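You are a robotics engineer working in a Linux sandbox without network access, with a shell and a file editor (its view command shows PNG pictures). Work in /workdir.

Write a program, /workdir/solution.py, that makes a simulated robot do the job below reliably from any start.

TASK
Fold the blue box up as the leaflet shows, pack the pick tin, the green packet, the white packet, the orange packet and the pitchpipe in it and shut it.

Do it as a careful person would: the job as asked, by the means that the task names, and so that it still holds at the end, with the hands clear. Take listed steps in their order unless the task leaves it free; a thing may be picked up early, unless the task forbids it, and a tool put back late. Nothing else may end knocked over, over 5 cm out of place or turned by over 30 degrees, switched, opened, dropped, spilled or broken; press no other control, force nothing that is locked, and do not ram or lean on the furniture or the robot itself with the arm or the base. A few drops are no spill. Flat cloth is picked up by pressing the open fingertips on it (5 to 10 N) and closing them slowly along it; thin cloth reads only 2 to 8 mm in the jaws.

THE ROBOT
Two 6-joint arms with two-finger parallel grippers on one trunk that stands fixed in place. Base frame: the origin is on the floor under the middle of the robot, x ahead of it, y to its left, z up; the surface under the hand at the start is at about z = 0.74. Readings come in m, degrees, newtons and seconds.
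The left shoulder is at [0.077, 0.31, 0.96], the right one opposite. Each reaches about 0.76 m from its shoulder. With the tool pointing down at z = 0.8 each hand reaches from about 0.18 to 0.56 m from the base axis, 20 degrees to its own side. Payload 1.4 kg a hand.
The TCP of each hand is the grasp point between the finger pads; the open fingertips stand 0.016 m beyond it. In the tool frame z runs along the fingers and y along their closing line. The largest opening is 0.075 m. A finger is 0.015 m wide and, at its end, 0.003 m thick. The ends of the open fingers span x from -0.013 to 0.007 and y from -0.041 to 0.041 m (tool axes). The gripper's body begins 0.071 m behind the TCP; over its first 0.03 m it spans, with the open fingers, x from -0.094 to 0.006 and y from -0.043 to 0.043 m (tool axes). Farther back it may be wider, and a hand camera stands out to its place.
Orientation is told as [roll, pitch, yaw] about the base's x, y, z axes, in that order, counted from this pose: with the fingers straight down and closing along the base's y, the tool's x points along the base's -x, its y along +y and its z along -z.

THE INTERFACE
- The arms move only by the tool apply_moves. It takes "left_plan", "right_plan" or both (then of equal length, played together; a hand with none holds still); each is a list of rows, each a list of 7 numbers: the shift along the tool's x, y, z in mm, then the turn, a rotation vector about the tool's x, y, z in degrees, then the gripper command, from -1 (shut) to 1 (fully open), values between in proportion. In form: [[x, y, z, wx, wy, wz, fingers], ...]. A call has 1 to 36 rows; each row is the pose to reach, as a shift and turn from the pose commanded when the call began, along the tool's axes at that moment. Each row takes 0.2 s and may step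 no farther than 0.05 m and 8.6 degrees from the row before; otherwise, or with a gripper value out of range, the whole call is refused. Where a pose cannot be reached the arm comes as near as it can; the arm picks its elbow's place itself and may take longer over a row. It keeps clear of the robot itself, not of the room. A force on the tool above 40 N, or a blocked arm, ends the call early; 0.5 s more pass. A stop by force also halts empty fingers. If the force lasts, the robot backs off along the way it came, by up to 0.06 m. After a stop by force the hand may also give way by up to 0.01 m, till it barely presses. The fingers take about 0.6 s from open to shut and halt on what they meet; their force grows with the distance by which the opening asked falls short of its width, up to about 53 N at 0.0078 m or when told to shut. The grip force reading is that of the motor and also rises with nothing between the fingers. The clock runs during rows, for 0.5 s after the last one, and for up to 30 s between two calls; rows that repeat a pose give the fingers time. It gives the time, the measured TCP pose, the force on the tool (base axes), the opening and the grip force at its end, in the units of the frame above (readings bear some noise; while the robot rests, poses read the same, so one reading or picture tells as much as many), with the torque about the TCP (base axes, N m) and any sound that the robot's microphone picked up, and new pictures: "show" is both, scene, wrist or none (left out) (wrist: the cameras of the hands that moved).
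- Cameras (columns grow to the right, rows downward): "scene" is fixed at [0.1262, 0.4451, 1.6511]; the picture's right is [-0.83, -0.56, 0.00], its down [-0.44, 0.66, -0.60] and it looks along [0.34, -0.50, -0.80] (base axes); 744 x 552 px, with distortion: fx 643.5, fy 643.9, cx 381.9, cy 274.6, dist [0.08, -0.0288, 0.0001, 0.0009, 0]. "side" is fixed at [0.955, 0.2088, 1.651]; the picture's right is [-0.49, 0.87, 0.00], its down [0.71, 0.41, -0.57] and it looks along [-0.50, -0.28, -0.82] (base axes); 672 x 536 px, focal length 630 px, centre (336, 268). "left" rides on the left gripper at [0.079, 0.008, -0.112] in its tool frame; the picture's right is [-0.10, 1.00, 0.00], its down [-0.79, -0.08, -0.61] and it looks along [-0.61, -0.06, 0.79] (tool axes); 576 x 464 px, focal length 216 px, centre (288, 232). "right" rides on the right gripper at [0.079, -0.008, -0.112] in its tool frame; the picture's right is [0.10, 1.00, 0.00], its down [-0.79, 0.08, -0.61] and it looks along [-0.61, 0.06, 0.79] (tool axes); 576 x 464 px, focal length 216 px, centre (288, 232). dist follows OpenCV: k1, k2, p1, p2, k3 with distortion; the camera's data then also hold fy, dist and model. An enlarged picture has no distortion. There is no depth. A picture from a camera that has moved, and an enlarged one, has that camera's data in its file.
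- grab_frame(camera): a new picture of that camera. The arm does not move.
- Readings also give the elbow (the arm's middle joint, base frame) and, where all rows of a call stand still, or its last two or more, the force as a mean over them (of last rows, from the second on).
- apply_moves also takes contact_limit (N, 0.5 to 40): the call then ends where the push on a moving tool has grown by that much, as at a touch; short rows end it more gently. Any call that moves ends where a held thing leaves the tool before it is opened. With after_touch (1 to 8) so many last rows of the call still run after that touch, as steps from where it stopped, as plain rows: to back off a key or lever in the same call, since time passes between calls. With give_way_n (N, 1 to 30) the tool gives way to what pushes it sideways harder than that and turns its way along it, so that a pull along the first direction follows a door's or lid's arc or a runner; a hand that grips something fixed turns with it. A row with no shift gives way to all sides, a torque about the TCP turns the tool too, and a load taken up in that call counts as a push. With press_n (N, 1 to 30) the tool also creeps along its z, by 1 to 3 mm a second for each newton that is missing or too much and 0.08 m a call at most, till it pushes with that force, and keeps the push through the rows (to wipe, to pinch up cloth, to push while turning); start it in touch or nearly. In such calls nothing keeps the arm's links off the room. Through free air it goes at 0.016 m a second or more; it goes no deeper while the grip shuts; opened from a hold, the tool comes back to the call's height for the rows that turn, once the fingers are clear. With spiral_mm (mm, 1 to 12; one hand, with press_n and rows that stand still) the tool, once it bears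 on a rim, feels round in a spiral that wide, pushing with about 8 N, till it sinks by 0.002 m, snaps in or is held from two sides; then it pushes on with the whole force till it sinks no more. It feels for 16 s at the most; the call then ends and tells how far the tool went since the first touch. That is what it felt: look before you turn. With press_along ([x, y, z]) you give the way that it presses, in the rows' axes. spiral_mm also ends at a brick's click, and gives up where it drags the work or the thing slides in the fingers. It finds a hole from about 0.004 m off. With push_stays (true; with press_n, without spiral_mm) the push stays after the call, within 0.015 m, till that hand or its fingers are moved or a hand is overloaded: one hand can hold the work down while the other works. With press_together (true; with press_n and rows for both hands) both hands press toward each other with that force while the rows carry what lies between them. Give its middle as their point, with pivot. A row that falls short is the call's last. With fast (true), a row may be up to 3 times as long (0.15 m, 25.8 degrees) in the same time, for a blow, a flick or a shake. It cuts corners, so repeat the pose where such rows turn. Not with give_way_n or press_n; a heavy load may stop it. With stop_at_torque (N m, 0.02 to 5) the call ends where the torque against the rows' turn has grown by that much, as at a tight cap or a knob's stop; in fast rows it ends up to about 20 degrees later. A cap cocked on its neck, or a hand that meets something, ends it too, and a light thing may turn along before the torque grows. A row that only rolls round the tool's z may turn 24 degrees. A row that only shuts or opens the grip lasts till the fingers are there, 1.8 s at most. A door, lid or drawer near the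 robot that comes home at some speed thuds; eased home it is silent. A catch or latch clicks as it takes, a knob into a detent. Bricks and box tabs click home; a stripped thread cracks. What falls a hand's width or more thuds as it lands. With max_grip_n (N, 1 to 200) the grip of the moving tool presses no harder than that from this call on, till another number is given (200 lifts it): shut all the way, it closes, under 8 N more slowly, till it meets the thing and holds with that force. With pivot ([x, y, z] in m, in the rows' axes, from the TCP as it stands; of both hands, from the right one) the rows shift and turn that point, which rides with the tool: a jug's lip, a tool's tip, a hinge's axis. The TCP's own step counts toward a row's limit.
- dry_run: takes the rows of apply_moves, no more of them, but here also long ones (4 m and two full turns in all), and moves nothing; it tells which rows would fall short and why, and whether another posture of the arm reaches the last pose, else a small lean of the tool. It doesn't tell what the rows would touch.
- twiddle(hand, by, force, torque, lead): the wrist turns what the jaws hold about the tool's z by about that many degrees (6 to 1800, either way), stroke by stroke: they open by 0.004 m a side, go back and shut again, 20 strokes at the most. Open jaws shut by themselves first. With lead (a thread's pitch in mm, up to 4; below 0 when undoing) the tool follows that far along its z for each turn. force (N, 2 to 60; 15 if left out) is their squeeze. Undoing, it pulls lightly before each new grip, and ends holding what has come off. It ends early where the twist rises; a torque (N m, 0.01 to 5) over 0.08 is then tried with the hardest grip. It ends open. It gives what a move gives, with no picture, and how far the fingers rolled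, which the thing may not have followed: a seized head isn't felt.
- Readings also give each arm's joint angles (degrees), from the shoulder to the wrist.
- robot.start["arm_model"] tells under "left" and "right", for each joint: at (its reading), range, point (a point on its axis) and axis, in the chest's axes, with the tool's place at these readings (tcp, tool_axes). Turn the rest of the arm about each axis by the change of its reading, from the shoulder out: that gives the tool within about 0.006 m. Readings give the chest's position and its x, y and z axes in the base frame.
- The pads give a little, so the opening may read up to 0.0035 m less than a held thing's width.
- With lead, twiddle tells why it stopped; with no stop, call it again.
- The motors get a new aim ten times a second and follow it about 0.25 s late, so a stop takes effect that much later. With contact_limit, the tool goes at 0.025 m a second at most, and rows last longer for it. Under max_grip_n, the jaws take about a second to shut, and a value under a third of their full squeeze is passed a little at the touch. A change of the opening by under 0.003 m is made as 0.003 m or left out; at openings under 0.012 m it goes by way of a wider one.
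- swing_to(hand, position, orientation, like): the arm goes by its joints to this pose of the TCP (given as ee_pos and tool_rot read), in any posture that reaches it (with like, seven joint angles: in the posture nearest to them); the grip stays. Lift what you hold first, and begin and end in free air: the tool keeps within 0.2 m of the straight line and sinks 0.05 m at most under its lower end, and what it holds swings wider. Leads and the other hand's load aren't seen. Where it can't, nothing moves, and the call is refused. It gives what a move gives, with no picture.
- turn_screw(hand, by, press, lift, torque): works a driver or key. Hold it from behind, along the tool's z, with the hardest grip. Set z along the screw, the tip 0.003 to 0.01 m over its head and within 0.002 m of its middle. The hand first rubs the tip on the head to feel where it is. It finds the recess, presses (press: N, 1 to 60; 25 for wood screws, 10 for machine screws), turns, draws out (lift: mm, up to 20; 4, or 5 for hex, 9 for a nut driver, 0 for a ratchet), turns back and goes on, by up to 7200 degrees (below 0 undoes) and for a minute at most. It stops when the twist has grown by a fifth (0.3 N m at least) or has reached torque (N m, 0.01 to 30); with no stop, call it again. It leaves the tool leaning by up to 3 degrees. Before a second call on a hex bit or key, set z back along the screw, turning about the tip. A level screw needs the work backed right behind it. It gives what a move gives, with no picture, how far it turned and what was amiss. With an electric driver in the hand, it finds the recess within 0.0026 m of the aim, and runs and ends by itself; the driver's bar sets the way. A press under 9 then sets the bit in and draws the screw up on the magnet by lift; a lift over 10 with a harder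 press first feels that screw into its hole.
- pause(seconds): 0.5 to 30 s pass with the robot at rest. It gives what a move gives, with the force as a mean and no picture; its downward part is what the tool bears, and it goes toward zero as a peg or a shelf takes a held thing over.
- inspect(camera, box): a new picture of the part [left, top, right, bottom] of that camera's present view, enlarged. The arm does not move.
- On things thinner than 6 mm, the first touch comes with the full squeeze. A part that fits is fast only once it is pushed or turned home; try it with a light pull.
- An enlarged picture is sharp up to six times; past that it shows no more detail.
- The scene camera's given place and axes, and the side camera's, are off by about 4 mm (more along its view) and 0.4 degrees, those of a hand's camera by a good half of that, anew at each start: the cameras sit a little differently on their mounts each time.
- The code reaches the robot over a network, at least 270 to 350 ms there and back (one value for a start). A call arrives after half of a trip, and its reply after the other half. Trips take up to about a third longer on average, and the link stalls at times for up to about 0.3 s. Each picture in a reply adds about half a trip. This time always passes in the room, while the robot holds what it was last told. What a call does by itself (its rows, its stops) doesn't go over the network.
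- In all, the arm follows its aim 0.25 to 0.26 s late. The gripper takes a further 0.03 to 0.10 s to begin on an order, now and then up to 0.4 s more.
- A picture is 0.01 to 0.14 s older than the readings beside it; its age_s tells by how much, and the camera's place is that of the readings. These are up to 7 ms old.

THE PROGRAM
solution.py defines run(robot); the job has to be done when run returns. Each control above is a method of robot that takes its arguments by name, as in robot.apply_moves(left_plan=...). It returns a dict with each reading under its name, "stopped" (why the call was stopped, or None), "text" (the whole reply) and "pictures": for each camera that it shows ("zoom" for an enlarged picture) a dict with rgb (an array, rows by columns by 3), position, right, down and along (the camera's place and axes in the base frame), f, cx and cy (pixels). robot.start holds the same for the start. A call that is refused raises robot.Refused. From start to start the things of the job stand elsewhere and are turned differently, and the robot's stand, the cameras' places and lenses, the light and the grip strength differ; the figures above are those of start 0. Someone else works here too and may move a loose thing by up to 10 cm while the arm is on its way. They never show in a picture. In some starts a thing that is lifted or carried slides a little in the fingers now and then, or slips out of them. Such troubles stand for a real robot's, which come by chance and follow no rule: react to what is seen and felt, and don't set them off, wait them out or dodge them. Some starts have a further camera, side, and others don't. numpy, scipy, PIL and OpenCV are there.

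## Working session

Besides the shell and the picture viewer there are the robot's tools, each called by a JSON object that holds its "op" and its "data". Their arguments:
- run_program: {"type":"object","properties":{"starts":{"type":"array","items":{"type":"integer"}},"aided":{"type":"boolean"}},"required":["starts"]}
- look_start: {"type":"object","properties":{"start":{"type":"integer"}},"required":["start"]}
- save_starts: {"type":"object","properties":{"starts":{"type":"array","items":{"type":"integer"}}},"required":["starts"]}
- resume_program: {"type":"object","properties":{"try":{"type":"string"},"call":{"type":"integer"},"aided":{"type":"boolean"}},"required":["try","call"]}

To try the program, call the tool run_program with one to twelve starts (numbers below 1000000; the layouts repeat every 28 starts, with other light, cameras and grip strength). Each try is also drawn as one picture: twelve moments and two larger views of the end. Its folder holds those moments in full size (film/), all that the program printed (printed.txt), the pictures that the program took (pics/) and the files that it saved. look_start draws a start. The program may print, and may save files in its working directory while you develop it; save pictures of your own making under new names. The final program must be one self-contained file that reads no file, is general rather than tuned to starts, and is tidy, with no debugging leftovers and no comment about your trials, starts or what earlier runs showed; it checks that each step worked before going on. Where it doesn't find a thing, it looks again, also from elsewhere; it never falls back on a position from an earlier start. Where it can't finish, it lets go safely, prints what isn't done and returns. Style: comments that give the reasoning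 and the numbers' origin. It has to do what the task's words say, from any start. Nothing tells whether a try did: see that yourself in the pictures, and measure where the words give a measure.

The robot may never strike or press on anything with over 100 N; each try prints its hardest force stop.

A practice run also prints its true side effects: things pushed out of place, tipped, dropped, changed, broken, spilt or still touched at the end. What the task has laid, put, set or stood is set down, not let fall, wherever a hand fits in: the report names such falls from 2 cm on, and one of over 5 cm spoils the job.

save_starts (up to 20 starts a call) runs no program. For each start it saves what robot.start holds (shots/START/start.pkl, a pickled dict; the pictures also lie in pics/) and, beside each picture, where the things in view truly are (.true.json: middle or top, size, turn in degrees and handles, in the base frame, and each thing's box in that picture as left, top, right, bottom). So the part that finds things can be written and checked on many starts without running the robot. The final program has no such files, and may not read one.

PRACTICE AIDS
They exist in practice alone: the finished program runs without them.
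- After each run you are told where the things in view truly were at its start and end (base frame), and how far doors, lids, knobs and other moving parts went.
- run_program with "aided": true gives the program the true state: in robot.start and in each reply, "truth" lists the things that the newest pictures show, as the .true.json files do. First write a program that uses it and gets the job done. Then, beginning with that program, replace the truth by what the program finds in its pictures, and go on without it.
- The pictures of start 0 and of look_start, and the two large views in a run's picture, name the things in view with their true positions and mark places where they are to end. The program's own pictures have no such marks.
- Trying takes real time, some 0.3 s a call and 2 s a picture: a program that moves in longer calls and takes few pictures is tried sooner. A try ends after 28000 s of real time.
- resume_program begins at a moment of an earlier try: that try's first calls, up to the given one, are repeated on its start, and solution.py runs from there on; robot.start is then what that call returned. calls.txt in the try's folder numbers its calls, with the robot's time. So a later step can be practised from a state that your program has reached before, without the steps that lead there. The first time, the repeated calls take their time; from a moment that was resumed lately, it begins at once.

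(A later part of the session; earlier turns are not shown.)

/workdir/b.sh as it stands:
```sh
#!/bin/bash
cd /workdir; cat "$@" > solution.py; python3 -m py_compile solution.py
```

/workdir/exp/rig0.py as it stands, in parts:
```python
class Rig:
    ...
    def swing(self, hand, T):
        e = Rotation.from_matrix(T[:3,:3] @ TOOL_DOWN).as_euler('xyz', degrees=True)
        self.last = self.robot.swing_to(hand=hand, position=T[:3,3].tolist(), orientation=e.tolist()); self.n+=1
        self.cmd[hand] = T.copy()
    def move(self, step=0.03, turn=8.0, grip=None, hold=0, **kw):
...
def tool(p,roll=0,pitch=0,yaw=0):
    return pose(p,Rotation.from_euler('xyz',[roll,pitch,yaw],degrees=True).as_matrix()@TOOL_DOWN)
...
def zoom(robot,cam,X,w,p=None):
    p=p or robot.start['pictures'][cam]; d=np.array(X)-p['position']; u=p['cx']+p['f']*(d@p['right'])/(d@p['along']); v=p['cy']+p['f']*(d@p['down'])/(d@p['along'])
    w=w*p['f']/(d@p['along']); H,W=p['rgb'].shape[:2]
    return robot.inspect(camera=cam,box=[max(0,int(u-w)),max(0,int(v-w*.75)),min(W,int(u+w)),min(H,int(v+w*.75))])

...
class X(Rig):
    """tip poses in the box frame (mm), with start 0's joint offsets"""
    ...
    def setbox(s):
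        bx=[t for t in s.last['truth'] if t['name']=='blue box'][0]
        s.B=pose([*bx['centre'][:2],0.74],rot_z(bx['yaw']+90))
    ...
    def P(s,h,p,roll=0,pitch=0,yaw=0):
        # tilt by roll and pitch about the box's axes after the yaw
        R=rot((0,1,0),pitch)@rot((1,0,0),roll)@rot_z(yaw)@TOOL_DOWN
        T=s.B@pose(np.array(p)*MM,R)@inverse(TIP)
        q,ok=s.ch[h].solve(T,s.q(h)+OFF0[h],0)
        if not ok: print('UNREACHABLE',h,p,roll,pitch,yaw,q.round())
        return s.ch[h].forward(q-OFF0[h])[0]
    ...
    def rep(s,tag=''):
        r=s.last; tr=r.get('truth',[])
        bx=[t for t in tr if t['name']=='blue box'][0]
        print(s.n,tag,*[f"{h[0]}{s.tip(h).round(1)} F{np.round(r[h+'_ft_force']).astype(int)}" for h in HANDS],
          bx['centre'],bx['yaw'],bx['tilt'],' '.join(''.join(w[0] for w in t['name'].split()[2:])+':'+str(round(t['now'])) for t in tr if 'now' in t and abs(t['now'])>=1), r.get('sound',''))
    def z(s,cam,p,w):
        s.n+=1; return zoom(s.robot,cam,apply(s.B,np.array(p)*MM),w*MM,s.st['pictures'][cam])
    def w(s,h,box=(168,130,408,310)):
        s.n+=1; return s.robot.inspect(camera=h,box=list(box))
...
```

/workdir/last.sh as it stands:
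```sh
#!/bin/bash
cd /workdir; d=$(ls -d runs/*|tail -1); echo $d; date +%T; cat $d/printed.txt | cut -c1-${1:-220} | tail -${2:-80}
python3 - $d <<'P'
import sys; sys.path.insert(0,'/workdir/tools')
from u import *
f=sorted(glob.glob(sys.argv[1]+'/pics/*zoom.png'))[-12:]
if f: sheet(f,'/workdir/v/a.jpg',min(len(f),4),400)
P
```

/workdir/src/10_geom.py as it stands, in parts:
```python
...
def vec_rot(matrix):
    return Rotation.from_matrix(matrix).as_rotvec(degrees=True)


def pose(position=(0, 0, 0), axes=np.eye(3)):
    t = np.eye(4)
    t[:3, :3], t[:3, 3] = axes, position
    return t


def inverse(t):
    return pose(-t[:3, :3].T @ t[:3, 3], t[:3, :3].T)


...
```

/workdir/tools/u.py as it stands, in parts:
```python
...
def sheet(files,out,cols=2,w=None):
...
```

View /workdir/v/leaf_raw.png

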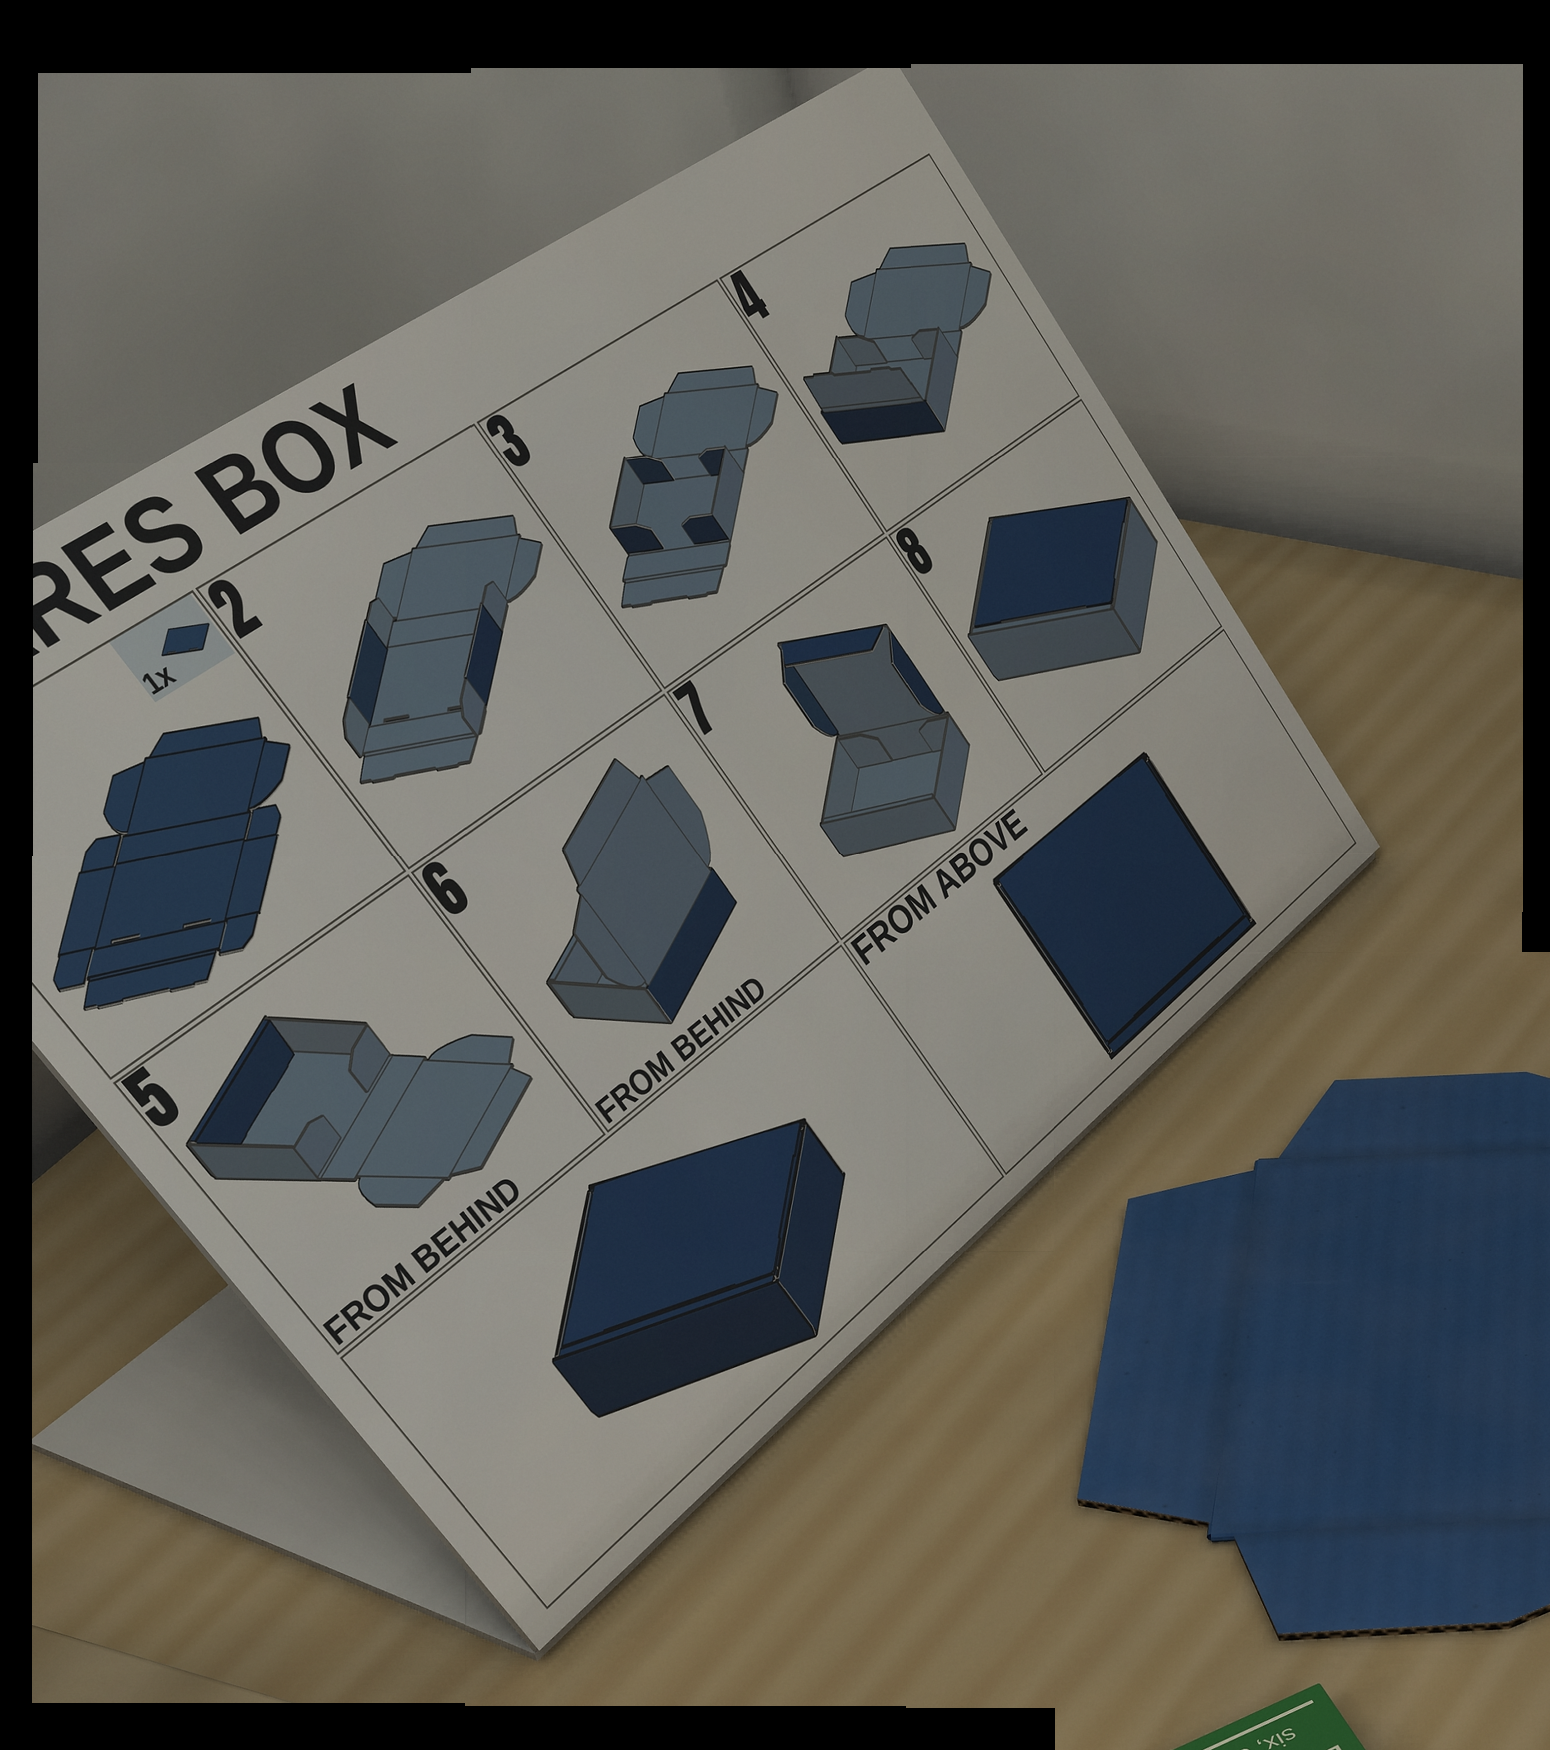

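View /workdir/v/blank.jpg

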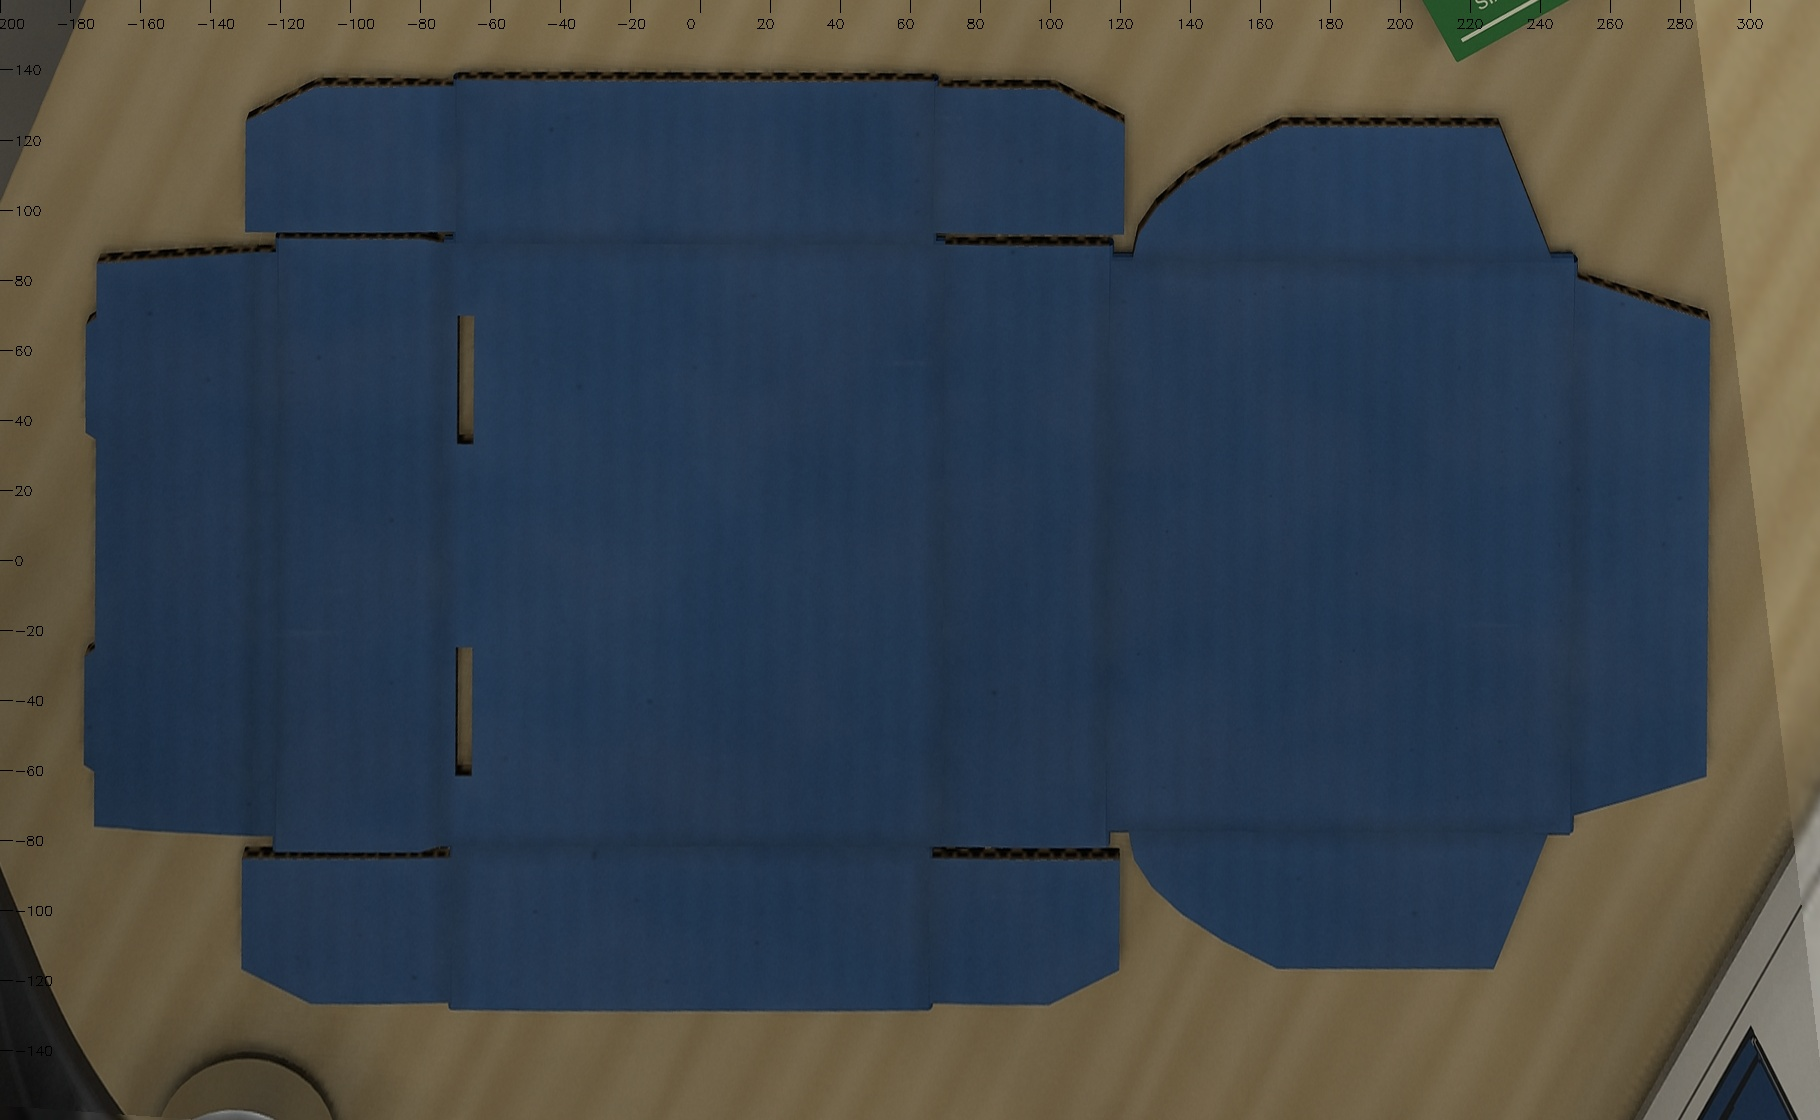

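```bash
cd /workdir; python3 - <<'P'
import pickle,numpy as np
s=pickle.load(open('shots/0/start.pkl','rb'))
for h in('left','right'): print(h,s['arm_model'][h]['range'],s['arm_model'][h]['at']); print(np.array(s['arm_model'][h]['point']).round(3))
P
cat > exp/e4.py <<'E'
import time
def run(robot):
    t0=time.time()
    g=X(robot); P=g.P
    g.swing('left',tool([0.26,0.40,1.0])); g.swing('left',tool([0.27,0.14,1.0],-10,-10))
    g.swing('right',P('right',[40,0,80])); 
    g.move(right=P('right',[40,0,12]),left=g.cmd['left'],grip={'left':-1})
    g.move(right=[P('right',[40,0,3]),P('right',[40,0,3],F=(0,0,-10))],step=0.008); g.rep('press')
    g.B=pose([0.285,-0.06,0.74])
    g.move(right=P('right',[40,0,3],F=(-3,0,-10)),step=0.012); g.rep('drag')
    g.move(right=P('right',[40,0,30])); g.setbox(); g.rep('up')
    g.move(right=P('right',[10,0,20],25),grip={'right':-1},hold=1)
    g.move(right=[P('right',[10,0,3],25),P('right',[10,0,3],25,F=(0,0,-15))],step=0.008); g.setbox(); g.rep('hold')
    g.move(left=P('left',[-62,160,60],-45)); g.rep('over'); print(g.last['text'][-300:])
    g.z('side',[-30,60,0],160)
    print(time.time()-t0)
E
./b.sh src/10_geom.py exp/rig0.py exp/e4.py
```

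```text
left [[-148.0, 173.0], [-88.0, 118.0], [0.0, 0.0], [2.0, 175.0], [-88.0, 88.0], [2.0, 178.0], [-118.0, 118.0]] [-29.36, 4.56, 0.0, 95.45, 79.66, 90.42, -29.09]
[[ 0.06   0.3   -0.041]
 [ 0.077  0.31   0.   ]
 [ 0.077  0.31   0.   ]
 [ 0.096  0.32   0.263]
 [ 0.315  0.444  0.28 ]
 [ 0.35   0.463  0.206]
 [ 0.316  0.444  0.17 ]]
right [[-148.0, 173.0], [-88.0, 118.0], [0.0, 0.0], [2.0, 175.0], [-88.0, 88.0], [2.0, 178.0], [-118.0, 118.0]] [29.71, 13.39, 0.0, 87.34, 79.12, 90.28, 29.43]
[[ 0.06  -0.3   -0.041]
 [ 0.077 -0.29   0.   ]
 [ 0.077 -0.29   0.   ]
 [ 0.13  -0.26   0.257]
 [ 0.349 -0.135  0.27 ]
 [ 0.384 -0.115  0.196]
 [ 0.35  -0.135  0.161]]
```

{"op": "run_program", "data": {"starts": [0], "aided": true}}

```text
start 0: the program ran to its end; ended at 19 s after 11 calls; force stops 0; side effects: spares box is still touched; picture: runs/015_start0/film.png
truly, at the start (base frame, m): blue box middle [0.43, -0.06, 0.741], turned -85.0 degrees; pick tin middle [0.619, 0.153, 0.748], turned -83.0 degrees; blue box inside top [0.432, -0.06, 0.743], turned -85.0 degrees; green packet middle [0.54, 0.152, 0.749], turned 97.0 degrees; white packet middle [0.37, 0.199, 0.748], turned 78.0 degrees; orange packet middle [0.446, -0.323, 0.75], turned 163.0 degrees; pitchpipe middle [0.589, -0.294, 0.748], turned -115.0 degrees; hand brush middle [0.405, 0.385, 0.889], turned -88.0 degrees; blue box right front ear middle [0.344, -0.178, 0.741], turned to -0.0 degrees (shut 90.0, open 0.0); blue box wall top middle [0.309, -0.071, 0.741], turned to -0.0 degrees (shut 90.0, open 0.0); blue box inner wall middle [0.282, -0.074, 0.741], turned to 0.0 degrees (shut 90.0, open 0.0); blue box front wall middle [0.336, -0.069, 0.741], turned to -0.0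 degrees (shut 90.0, open 0.0); blue box right side middle [0.441, -0.169, 0.741], turned to 0.0 degrees (shut 90.0, open 0.0); sponge middle [0.402, 0.675, 0.866]; blue box left front ear middle [0.323, 0.041, 0.741], turned to -0.0 degrees (shut 90.0, open 0.0); blue box left side middle [0.42, 0.05, 0.741], turned to 0.0 degrees (shut 90.0, open 0.0)
truly, at the end (base frame, m): blue box middle [0.314, -0.058, 0.741], turned -90.0 degrees; pick tin middle [0.619, 0.153, 0.748], turned -83.0 degrees; blue box inside top [0.315, -0.058, 0.743], turned -90.0 degrees; green packet middle [0.54, 0.152, 0.749], turned 97.0 degrees; white packet middle [0.37, 0.199, 0.748], turned 78.0 degrees; orange packet middle [0.446, -0.323, 0.75], turned 163.0 degrees; pitchpipe middle [0.589, -0.294, 0.748], turned -115.0 degrees; blue box back wall middle [0.409, -0.058, 0.741], turned to 0.0 degrees (shut 90.0, open 0.0); blue box left front ear middle [0.215, 0.051, 0.742], turned to 0.2 degrees (shut 90.0, open 0.0); blue box front wall middle [0.218, -0.059, 0.741], turned to -0.0 degrees (shut 90.0, open 0.0); blue box right side middle [0.314, -0.169, 0.742], turned to 0.2 degrees (shut 90.0, open 0.0); blue box left side middle [0.313, 0.052, 0.742], turned to 0.4 degrees (shut 90.0, open 0.0); blue box wall top middle [0.191, -0.059, 0.741], turned to 0.0 degrees (shut 90.0, open 0.0); blue box right back ear middle [0.409, -0.168, 0.742], turned to 0.3 degrees (shut 90.0, open 0.0); blue box left back ear middle [0.407, 0.052, 0.742], turned to 0.3 degrees (shut 90.0, open 0.0); blue box right front ear middle [0.217, -0.169, 0.742], turned to 0.0 degrees (shut 90.0, open 0.0)
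truly, parts that move: blue box right front ear turns from 90 (shut) to 0 (open) degrees: -0 at the start, -0 to -0 on the way, 0 at the end; blue box wall top turns from 90 (shut) to 0 (open) degrees: -0 at the start, -0 to -0 on the way, 0 at the end; blue box inner wall turns from 90 (shut) to 0 (open) degrees: 0 at the start, 0 to 0 on the way, 0 at the end; blue box front wall turns from 90 (shut) to 0 (open) degrees: -0 at the start, -0 to -0 on the way, -0 at the end; blue box right side turns from 90 (shut) to 0 (open) degrees: 0 at the start, 0 to 0.2 on the way, 0.2 at the end; blue box left front ear turns from 90 (shut) to 0 (open) degrees: -0 at the start, -0 to 0.2 on the way, 0.2 at the end; blue box left side turns from 90 (shut) to 0 (open) degrees: 0 at the start, 0 to 0.4 on the way, 0.4 at the end; blue box right back ear turns from 90 (shut) to 0 (open) degrees: 0 at the start, 0 to 0.3 on the way, 0.3 at the end
5 press l[-136.3  208.4  241.6] F[0 0 0] r[39.3 -0.2  2.7] F[ 6  4 12] [0.43, -0.06, 0.741] -85.0 0  
6 drag l[ -8.9 195.7 241.6] F[0 0 1] r[58.9  1.   2.6] F[ 6 -2 16] [0.318, -0.058, 0.741] -89.0 0  
7 up l[-37.9 193.7 241.6] F[ 0 -1  0] r[11.5 -3.5 28.5] F[ 0  0 -4] [0.314, -0.058, 0.741] -90.0 0  
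9 hold l[-37.9 193.8 241.6] F[ 1 -1  0] r[ 9.4 -2.5  1.8] F[ 0 -1 15] [0.314, -0.058, 0.741] -90.0 0  
10 over l[-62.3 160.6  60.2] F[-1  0  2] r[ 9.2 -2.1  1.7] F[-2  0 15] [0.314, -0.058, 0.741] -90.0 0  
ight_gripper_force: 40.8
right_joint angles: [27.6, 36.2, 0.0, 118.1, 14.9, 67.3, 31.1]
right_elbow: [0.2159, -0.2188, 1.1729]
left joints allow a turn about the tool's z of: [150.0, -100.0]
chest position: [-0.0001, 0.0, 0.9601]
chest axes: [[1.0, 0.0, 0.0001], [0.0, 1.0, 0.0], [-0.0001, 0.0, 1.0]]
41.91789627075195
```

```bash
cd /workdir; ./last.sh 200 0; cat $(ls -d runs/*|tail -1)/calls.txt | cut -c1-120
```

```text
runs/015_start0
12:38:35
1 1.0 s swing_to
2 2.7 s swing_to
3 4.4 s swing_to
4 5.9 s apply_moves
5 7.6 s apply_moves
6 11.0 s apply_moves
7 12.3 s apply_moves
8 14.3 s apply_moves
9 16.4 s apply_moves
10 18.7 s apply_moves
11 19.1 s inspect
```

View /workdir/runs/015_start0/film.png

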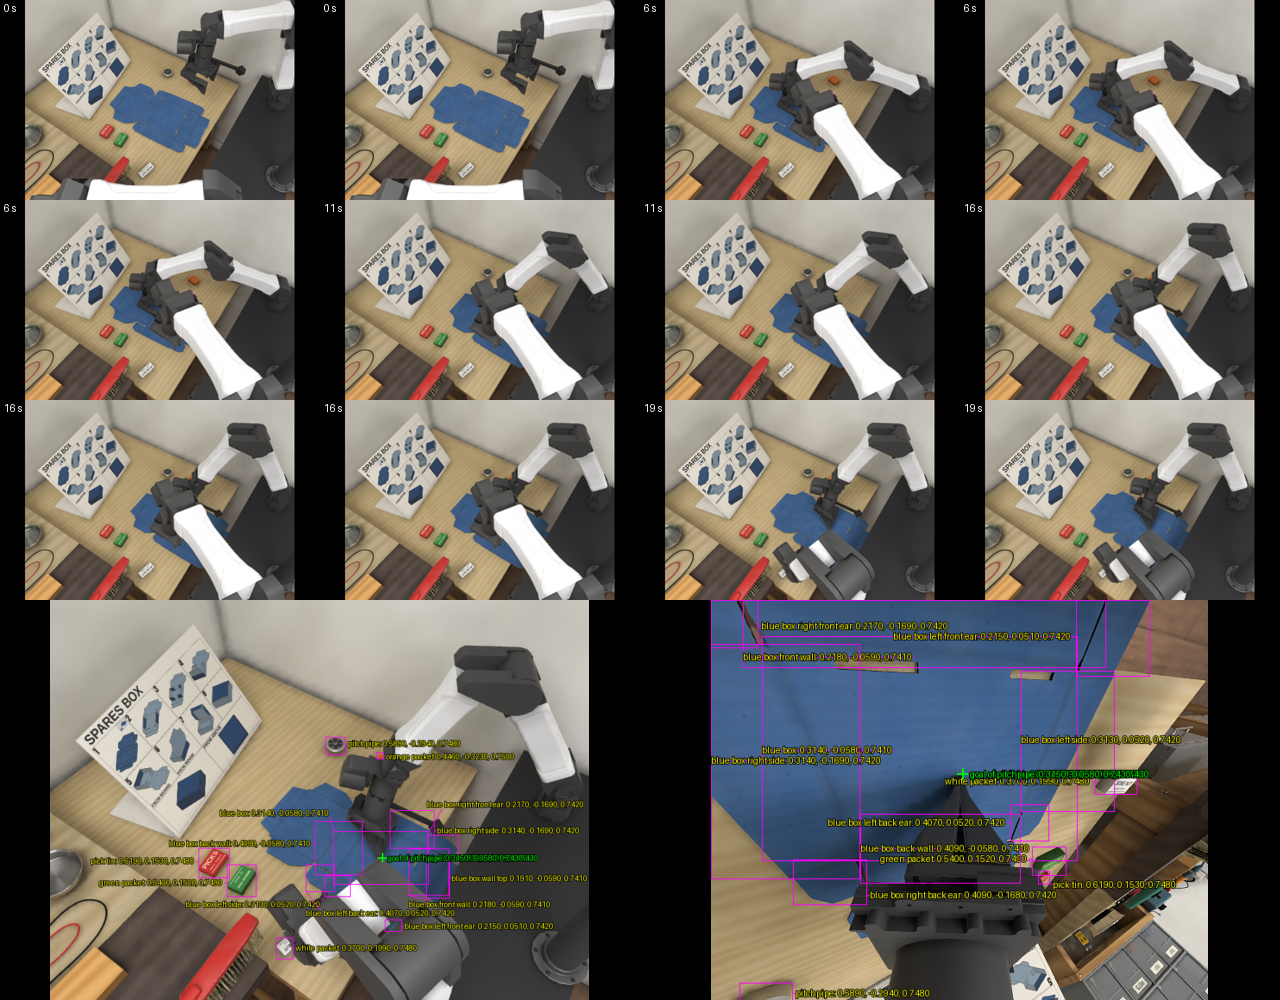

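```bash
cd /workdir; cat > exp/e5.py <<'E'
import time
def run(robot):
    t0=time.time()
    g=X(robot); P=g.P; g.n=11
    g.cmd={'left':P('left',[-62,160,60],-45),'right':P('right',[10,0,3],25,F=(0,0,-15))}
    L=lambda a,b,z,r=-45: P('left',[a,b,z],r)
    g.move(left=[L(-92,150,20),L(-92,150,-14),L(-92,122,-14)]); g.rep('under')
    g.move(left=[L(-92,122,8)],step=0.008); g.rep('lift')
    g.move(left=[L(-30,122,8)],step=0.012); g.rep('slide')
    g.w('right',(200,20,560,300))
    def arc(t,r=36,off=5):
        c,s=math.cos(math.radians(t)),math.sin(math.radians(t))
        return L(-20,86.5+r*c+off*s,1.5+r*s-off*c,-45+min(t,90)*0.3)
    now=15
    for t in (45,90,135):
        g.move(left=[arc(u) for u in np.arange(now+15,t+1,15)]); g.rep(t)
        back=max(t-75,15)
        g.move(left=[arc(u) for u in np.arange(t-15,back-1,-15)]); g.rep('back %d'%back); now=back
        g.last=robot.pause(seconds=2); g.n+=1; g.rep('wait')
    g.move(left=L(-20,150,70,-20)); g.rep('away')
    g.last=robot.pause(seconds=5); g.n+=1; g.rep('wait')
    print(time.time()-t0)
E
./b.sh src/10_geom.py exp/rig0.py exp/e5.py
```

```text
(no output)
```

{"op": "resume_program", "data": {"try": "runs/015_start0", "call": 11, "aided": true}}

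```text
start 0: the program ran to its end; ended at 51 s after 15 calls; force stops 0; side effects: spares box is still touched; picture: runs/016_start0/film.png
truly, at the start (base frame, m): blue box middle [0.43, -0.06, 0.741], turned -85.0 degrees; pick tin middle [0.619, 0.153, 0.748], turned -83.0 degrees; blue box inside top [0.432, -0.06, 0.743], turned -85.0 degrees; green packet middle [0.54, 0.152, 0.749], turned 97.0 degrees; white packet middle [0.37, 0.199, 0.748], turned 78.0 degrees; orange packet middle [0.446, -0.323, 0.75], turned 163.0 degrees; pitchpipe middle [0.589, -0.294, 0.748], turned -115.0 degrees; hand brush middle [0.405, 0.385, 0.889], turned -88.0 degrees; blue box right front ear middle [0.344, -0.178, 0.741], turned to -0.0 degrees (shut 90.0, open 0.0); blue box wall top middle [0.309, -0.071, 0.741], turned to -0.0 degrees (shut 90.0, open 0.0); blue box inner wall middle [0.282, -0.074, 0.741], turned to 0.0 degrees (shut 90.0, open 0.0); blue box front wall middle [0.336, -0.069, 0.741], turned to -0.0 degrees (shut 90.0, open 0.0); blue box right side middle [0.441, -0.169, 0.741], turned to 0.0 degrees (shut 90.0, open 0.0); sponge middle [0.402, 0.675, 0.866]; blue box left front ear middle [0.323, 0.041, 0.741], turned to -0.0 degrees (shut 90.0, open 0.0); blue box left side middle [0.42, 0.05, 0.741], turned to 0.0 degrees (shut 90.0, open 0.0)
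truly, at the end (base frame, m): blue box middle [0.314, -0.058, 0.741], turned -90.0 degrees; pick tin middle [0.619, 0.153, 0.748], turned -83.0 degrees; blue box inside top [0.315, -0.058, 0.743], turned -90.0 degrees; green packet middle [0.54, 0.152, 0.749], turned 97.0 degrees; white packet middle [0.37, 0.199, 0.748], turned 78.0 degrees; orange packet middle [0.446, -0.323, 0.75], turned 163.0 degrees; pitchpipe middle [0.589, -0.294, 0.748], turned -115.0 degrees; blue box back wall middle [0.409, -0.058, 0.741], turned to 0.0 degrees (shut 90.0, open 0.0); blue box left side middle [0.313, 0.052, 0.742], turned to 0.4 degrees (shut 90.0, open 0.0); blue box front wall middle [0.218, -0.059, 0.741], turned to -0.1 degrees (shut 90.0, open 0.0); blue box right side middle [0.314, -0.168, 0.742], turned to 0.2 degrees (shut 90.0, open 0.0); blue box left front ear middle [0.215, 0.051, 0.742], turned to 0.2 degrees (shut 90.0, open 0.0); blue box wall top middle [0.191, -0.059, 0.741], turned to 0.0 degrees (shut 90.0, open 0.0); blue box right back ear middle [0.409, -0.167, 0.742], turned to 0.3 degrees (shut 90.0, open 0.0); blue box left back ear middle [0.407, 0.052, 0.742], turned to 0.3 degrees (shut 90.0, open 0.0); blue box right front ear middle [0.217, -0.169, 0.742], turned to -0.0 degrees (shut 90.0, open 0.0)
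truly, parts that move: blue box right front ear turns from 90 (shut) to 0 (open) degrees: -0 at the start, -0 to -0 on the way, -0 at the end; blue box wall top turns from 90 (shut) to 0 (open) degrees: -0 at the start, -0 to -0 on the way, 0 at the end; blue box inner wall turns from 90 (shut) to 0 (open) degrees: 0 at the start, 0 to 0 on the way, 0 at the end; blue box front wall turns from 90 (shut) to 0 (open) degrees: -0 at the start, -0.1 to -0 on the way, -0.1 at the end; blue box right side turns from 90 (shut) to 0 (open) degrees: 0 at the start, 0 to 0.2 on the way, 0.2 at the end; blue box left front ear turns from 90 (shut) to 0 (open) degrees: -0 at the start, -0 to 0.2 on the way, 0.2 at the end; blue box left side turns from 90 (shut) to 0 (open) degrees: 0 at the start, 0 to 0.4 on the way, 0.4 at the end; blue box right back ear turns from 90 (shut) to 0 (open) degrees: 0 at the start, 0 to 0.3 on the way, 0.3 at the end
STOP chest axes: [[1.0, 0.0, 0.0002], [0.0, 1.0, 0.0], [-0.0002, 0.0, 1.0]]
12 under l[-72.5 155.   45.5] F[-1  2  1] r[ 9.1 -2.   1.7] F[-1 -1 15] [0.314, -0.058, 0.741] -90.0 0  
STOP chest axes: [[1.0, 0.0, 0.0002], [0.0, 1.0, 0.0], [-0.0002, 0.0, 1.0]]
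13 lift l[-72.6 155.1  45.5] F[1 1 2] r[ 9.1 -1.9  1.7] F[-2  0 15] [0.314, -0.058, 0.741] -90.0 0  
STOP chest axes: [[1.0, 0.0, 0.0002], [0.0, 1.0, 0.0], [-0.0002, 0.0, 1.0]]
14 slide l[-72.6 155.1  45.5] F[0 0 2] r[ 9.1 -1.9  1.7] F[-1  0 15] [0.314, -0.058, 0.741] -90.0 0  
16 45 l[-21.1 116.5  23.1] F[-2  1  0] r[ 8.9 -1.9  1.8] F[-1 -1 15] [0.314, -0.058, 0.741] -90.0 0  
17 back 15 l[-19.2 124.7   6.6] F[ 0 -1  2] r[ 8.9 -1.8  1.8] F[-1 -1 14] [0.314, -0.058, 0.741] -90.0 0  
18 wait l[-19.2 124.9   6.5] F[ 0 -1  2] r[ 8.9 -1.8  1.8] F[-1 -1 15] [0.314, -0.058, 0.741] -90.0 0  
19 90 l[-19.5  91.6  37.7] F[-2  2  0] r[ 8.9 -1.8  1.8] F[-1 -1 14] [0.314, -0.058, 0.741] -90.0 0  
20 back 15 l[-19.8 124.6   6.6] F[0 0 3] r[ 8.8 -1.7  1.8] F[-2 -2 15] [0.314, -0.058, 0.741] -90.0 0  
21 wait l[-20.  124.8   6.5] F[-1  0  2] r[ 8.8 -1.7  1.8] F[-1 -1 15] [0.314, -0.058, 0.741] -90.0 0  
22 135 l[-21.8  66.8  31.6] F[-1  2  2] r[ 8.8 -1.7  1.8] F[ 0  0 13] [0.314, -0.058, 0.741] -90.0 0  
23 back 60 l[-21.3 109.7  29.4] F[ 2 -1  0] r[ 8.8 -1.6  1.8] F[-2 -1 14] [0.314, -0.058, 0.741] -90.0 0  
24 wait l[-21.1 109.7  29.5] F[0 0 0] r[ 8.8 -1.6  1.8] F[-1 -1 14] [0.314, -0.058, 0.741] -90.0 0  
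25 away l[-19.7 148.4  69.7] F[-1  0 -2] r[ 8.8 -1.6  1.8] F[-1 -3 14] [0.314, -0.058, 0.741] -90.0 0  
26 wait l[-19.2 148.4  69.9] F[ 0 -1 -1] r[ 8.7 -1.6  1.8] F[-1 -2 13] [0.314, -0.058, 0.741] -90.0 0  
60.645684003829956
```

```bash
cd /workdir; ./last.sh 200 30
```

```text
runs/016_start0
12:41:31
STOP chest axes: [[1.0, 0.0, 0.0002], [0.0, 1.0, 0.0], [-0.0002, 0.0, 1.0]]
12 under l[-72.5 155.   45.5] F[-1  2  1] r[ 9.1 -2.   1.7] F[-1 -1 15] [0.314, -0.058, 0.741] -90.0 0  
STOP chest axes: [[1.0, 0.0, 0.0002], [0.0, 1.0, 0.0], [-0.0002, 0.0, 1.0]]
13 lift l[-72.6 155.1  45.5] F[1 1 2] r[ 9.1 -1.9  1.7] F[-2  0 15] [0.314, -0.058, 0.741] -90.0 0  
STOP chest axes: [[1.0, 0.0, 0.0002], [0.0, 1.0, 0.0], [-0.0002, 0.0, 1.0]]
14 slide l[-72.6 155.1  45.5] F[0 0 2] r[ 9.1 -1.9  1.7] F[-1  0 15] [0.314, -0.058, 0.741] -90.0 0  
16 45 l[-21.1 116.5  23.1] F[-2  1  0] r[ 8.9 -1.9  1.8] F[-1 -1 15] [0.314, -0.058, 0.741] -90.0 0  
17 back 15 l[-19.2 124.7   6.6] F[ 0 -1  2] r[ 8.9 -1.8  1.8] F[-1 -1 14] [0.314, -0.058, 0.741] -90.0 0  
18 wait l[-19.2 124.9   6.5] F[ 0 -1  2] r[ 8.9 -1.8  1.8] F[-1 -1 15] [0.314, -0.058, 0.741] -90.0 0  
19 90 l[-19.5  91.6  37.7] F[-2  2  0] r[ 8.9 -1.8  1.8] F[-1 -1 14] [0.314, -0.058, 0.741] -90.0 0  
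20 back 15 l[-19.8 124.6   6.6] F[0 0 3] r[ 8.8 -1.7  1.8] F[-2 -2 15] [0.314, -0.058, 0.741] -90.0 0  
21 wait l[-20.  124.8   6.5] F[-1  0  2] r[ 8.8 -1.7  1.8] F[-1 -1 15] [0.314, -0.058, 0.741] -90.0 0  
22 135 l[-21.8  66.8  31.6] F[-1  2  2] r[ 8.8 -1.7  1.8] F[ 0  0 13] [0.314, -0.058, 0.741] -90.0 0  
23 back 60 l[-21.3 109.7  29.4] F[ 2 -1  0] r[ 8.8 -1.6  1.8] F[-2 -1 14] [0.314, -0.058, 0.741] -90.0 0  
24 wait l[-21.1 109.7  29.5] F[0 0 0] r[ 8.8 -1.6  1.8] F[-1 -1 14] [0.314, -0.058, 0.741] -90.0 0  
25 away l[-19.7 148.4  69.7] F[-1  0 -2] r[ 8.8 -1.6  1.8] F[-1 -3 14] [0.314, -0.058, 0.741] -90.0 0  
26 wait l[-19.2 148.4  69.9] F[ 0 -1 -1] r[ 8.7 -1.6  1.8] F[-1 -2 13] [0.314, -0.058, 0.741] -90.0 0  
60.645684003829956
```

```bash
cd /workdir; ls runs/016_start0 runs/016_start0/pics; python3 - <<'P'
import sys; sys.path.insert(0,'/workdir/tools')
from u import *
f=sorted(glob.glob('runs/016_start0/pics/*zoom.png'))+sorted(glob.glob('runs/015_start0/pics/*zoom.png'))
sheet(f,'v/a.jpg',2,640)
P
cat > exp/e5.py <<'E'
def run(robot):
    g=X(robot); P=g.P; g.n=11
    g.cmd={'left':P('left',[-62,160,60],-45),'right':P('right',[10,0,3],25,F=(0,0,-15))}
    inv=inverse(g.cmd['left'])
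    def row(T): return [*((inv@T)[:3,3]*1000).tolist(),*vec_rot((inv@T)[:3,:3]).tolist(),-1]
    for roll,pitch,yaw in ((-45,0,0),(-60,0,0),(-30,0,0),(-45,0,30),(-45,0,60),(-45,0,-30),(-45,0,-90),(-30,0,90),(-45,15,0),(-45,-15,0),(-45,-30,0)):
      out=[]
      for a in (-70,-90,-110,-130):
        T=P('left',[a,122,-14],roll,pitch,yaw)
        t=robot.dry_run(left_plan=[row(T)])['text']
        out.append(t)
      print(roll,pitch,yaw,[o[-230:] if i==3 else ('short' in o) for i,o in enumerate(out)])
E
./b.sh src/10_geom.py exp/rig0.py exp/e5.py
```

```text
runs/016_start0:
calls.txt
film
film.png
pics
printed.txt
solution.py

runs/016_start0/pics:
015_zoom.json
015_zoom.png
020_zoom.json
020_zoom.png
```

View /workdir/v/a.jpg

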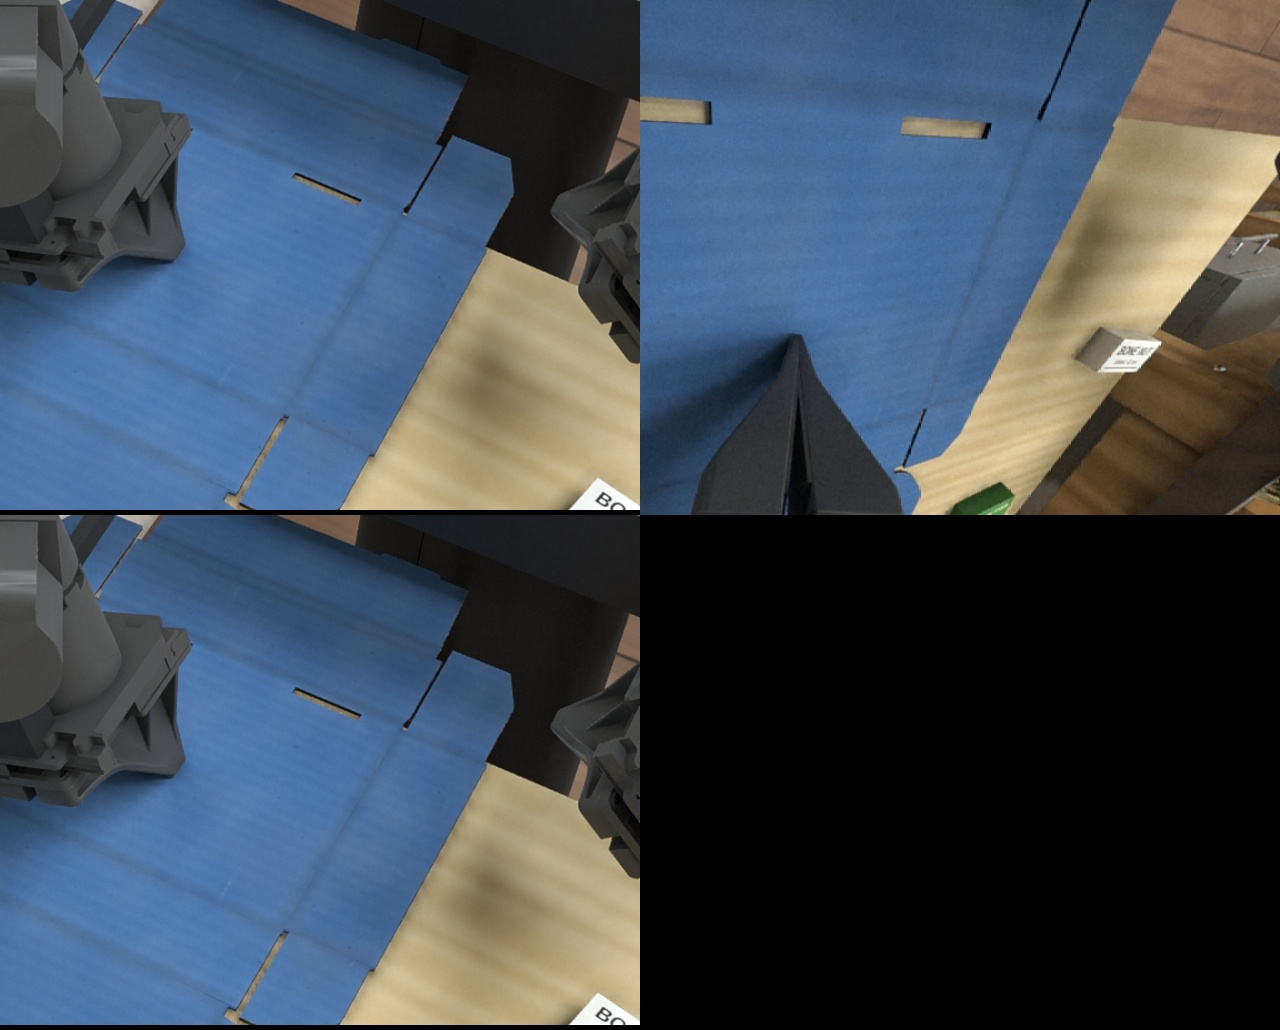

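{"op": "resume_program", "data": {"try": "runs/015_start0", "call": 11, "aided": true}}

```text
start 0: the program ran to its end; ended at 36 s after 44 calls; force stops 0; side effects: spares box is still touched; picture: runs/017_start0/film.png
truly, at the start (base frame, m): blue box middle [0.43, -0.06, 0.741], turned -85.0 degrees; pick tin middle [0.619, 0.153, 0.748], turned -83.0 degrees; blue box inside top [0.432, -0.06, 0.743], turned -85.0 degrees; green packet middle [0.54, 0.152, 0.749], turned 97.0 degrees; white packet middle [0.37, 0.199, 0.748], turned 78.0 degrees; orange packet middle [0.446, -0.323, 0.75], turned 163.0 degrees; pitchpipe middle [0.589, -0.294, 0.748], turned -115.0 degrees; hand brush middle [0.405, 0.385, 0.889], turned -88.0 degrees; blue box right front ear middle [0.344, -0.178, 0.741], turned to -0.0 degrees (shut 90.0, open 0.0); blue box wall top middle [0.309, -0.071, 0.741], turned to -0.0 degrees (shut 90.0, open 0.0); blue box inner wall middle [0.282, -0.074, 0.741], turned to 0.0 degrees (shut 90.0, open 0.0); blue box front wall middle [0.336, -0.069, 0.741], turned to -0.0 degrees (shut 90.0, open 0.0); blue box right side middle [0.441, -0.169, 0.741], turned to 0.0 degrees (shut 90.0, open 0.0); sponge middle [0.402, 0.675, 0.866]; blue box left front ear middle [0.323, 0.041, 0.741], turned to -0.0 degrees (shut 90.0, open 0.0); blue box left side middle [0.42, 0.05, 0.741], turned to 0.0 degrees (shut 90.0, open 0.0)
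truly, at the end (base frame, m): blue box middle [0.314, -0.058, 0.741], turned -90.0 degrees; pick tin middle [0.619, 0.153, 0.748], turned -83.0 degrees; blue box inside top [0.315, -0.058, 0.743], turned -90.0 degrees; green packet middle [0.54, 0.152, 0.749], turned 97.0 degrees; white packet middle [0.37, 0.199, 0.748], turned 78.0 degrees; orange packet middle [0.446, -0.323, 0.75], turned 163.0 degrees; pitchpipe middle [0.589, -0.294, 0.748], turned -115.0 degrees; blue box back wall middle [0.409, -0.058, 0.741], turned to 0.1 degrees (shut 90.0, open 0.0); blue box left front ear middle [0.215, 0.051, 0.742], turned to 0.2 degrees (shut 90.0, open 0.0); blue box front wall middle [0.218, -0.059, 0.741], turned to -0.0 degrees (shut 90.0, open 0.0); blue box right side middle [0.314, -0.169, 0.742], turned to 0.2 degrees (shut 90.0, open 0.0); blue box left side middle [0.313, 0.052, 0.742], turned to 0.4 degrees (shut 90.0, open 0.0); blue box wall top middle [0.191, -0.059, 0.741], turned to 0.0 degrees (shut 90.0, open 0.0); blue box right back ear middle [0.409, -0.168, 0.742], turned to 0.3 degrees (shut 90.0, open 0.0); blue box left back ear middle [0.407, 0.052, 0.742], turned to 0.3 degrees (shut 90.0, open 0.0); blue box right front ear middle [0.217, -0.169, 0.742], turned to -0.0 degrees (shut 90.0, open 0.0)
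truly, parts that move: blue box right front ear turns from 90 (shut) to 0 (open) degrees: -0 at the start, -0 to -0 on the way, -0 at the end; blue box wall top turns from 90 (shut) to 0 (open) degrees: -0 at the start, -0 to -0 on the way, 0 at the end; blue box inner wall turns from 90 (shut) to 0 (open) degrees: 0 at the start, 0 to 0 on the way, 0 at the end; blue box front wall turns from 90 (shut) to 0 (open) degrees: -0 at the start, -0 to -0 on the way, -0 at the end; blue box right side turns from 90 (shut) to 0 (open) degrees: 0 at the start, 0 to 0.2 on the way, 0.2 at the end; blue box left front ear turns from 90 (shut) to 0 (open) degrees: -0 at the start, -0 to 0.2 on the way, 0.2 at the end; blue box left side turns from 90 (shut) to 0 (open) degrees: 0 at the start, 0 to 0.4 on the way, 0.4 at the end; blue box back wall turns from 90 (shut) to 0 (open) degrees: 0 at the start, 0 to 0.1 on the way, 0.1 at the end
ase axes)"]
-45 0 30 [True, True, True, "uld fall short: row 1 (row 1: the arm would meet the robot's body; short by 0.07 m and 19.0 degrees; no clear posture reaches the last pose from here; it does with the tool turned by [7.0, 20.0, -21.0] degrees about the base axes)"]
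-45 0 60 [False, False, True, "d fall short: row 1 (row 1: the arm would meet the robot's body; short by 0.028 m and 15.0 degrees; no clear posture reaches the last pose from here; it does with the tool turned by [-4.0, 10.0, -10.0] degrees about the base axes)"]
-45 0 -30 [True, True, True, "ld fall short: row 1 (row 1: the arm would meet the robot's body; short by 0.095 m and 26.0 degrees; no clear posture reaches the last pose from here; it does with the tool turned by [-13.0, 5.0, -5.0] degrees about the base axes)"]
-45 0 -90 [True, True, True, "ould fall short: row 1 (row 1: the arm would meet the robot's body; short by 0.1 m and 80.0 degrees; no clear posture reaches the last pose from here; it does with the tool turned by [0.0, 11.0, -11.0] degrees about the base axes)"]
UNREACHABLE left [-70, 122, -14] -30 0 90 [ 30.  33. 154. -23.  64. 118.]
UNREACHABLE left [-90, 122, -14] -30 0 90 [ 33.  32. 159. -29.  65. 118.]
UNREACHABLE left [-110, 122, -14] -30 0 90 [ 36.  33. 163. -34.  66. 118.]
UNREACHABLE left [-130, 122, -14] -30 0 90 [ 40.  34. 167. -41.  68. 118.]
-30 0 90 [False, False, True, " fall short: row 1 (row 1: the arm would meet the robot's body; short by 0.039 m and 25.0 degrees; no clear posture reaches the last pose from here; it does with the tool turned by [-15.0, 23.0, -13.0] degrees about the base axes)"]
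-45 15 0 [False, True, True, "d fall short: row 1 (row 1: the arm would meet the robot's body; short by 0.075 m and 10.0 degrees; no clear posture reaches the last pose from here; it does with the tool turned by [-6.0, 21.0, -21.0] degrees about the base axes)"]
-45 -15 0 [True, True, True, "left hand would fall short: row 1 (row 1: the arm would meet the robot's body; short by 0.098 m and 13.0 degrees; no clear posture reaches the last pose from here)"]
UNREACHABLE left [-110, 122, -14] -45 -30 0 [ 42.  51. 172. -88.  74.  38.]
UNREACHABLE left [-130, 122, -14] -45 -30 0 [ 48.  55. 175. -88.  78.  41.]
-45 -30 0 [True, True, True, " fall short: row 1 (row 1: the arm would meet the robot's body; short by 0.136 m and 21.0 degrees; no clear posture reaches the last pose from here; it does with the tool turned by [-14.0, 19.0, -18.0] degrees about the base axes)"]
```

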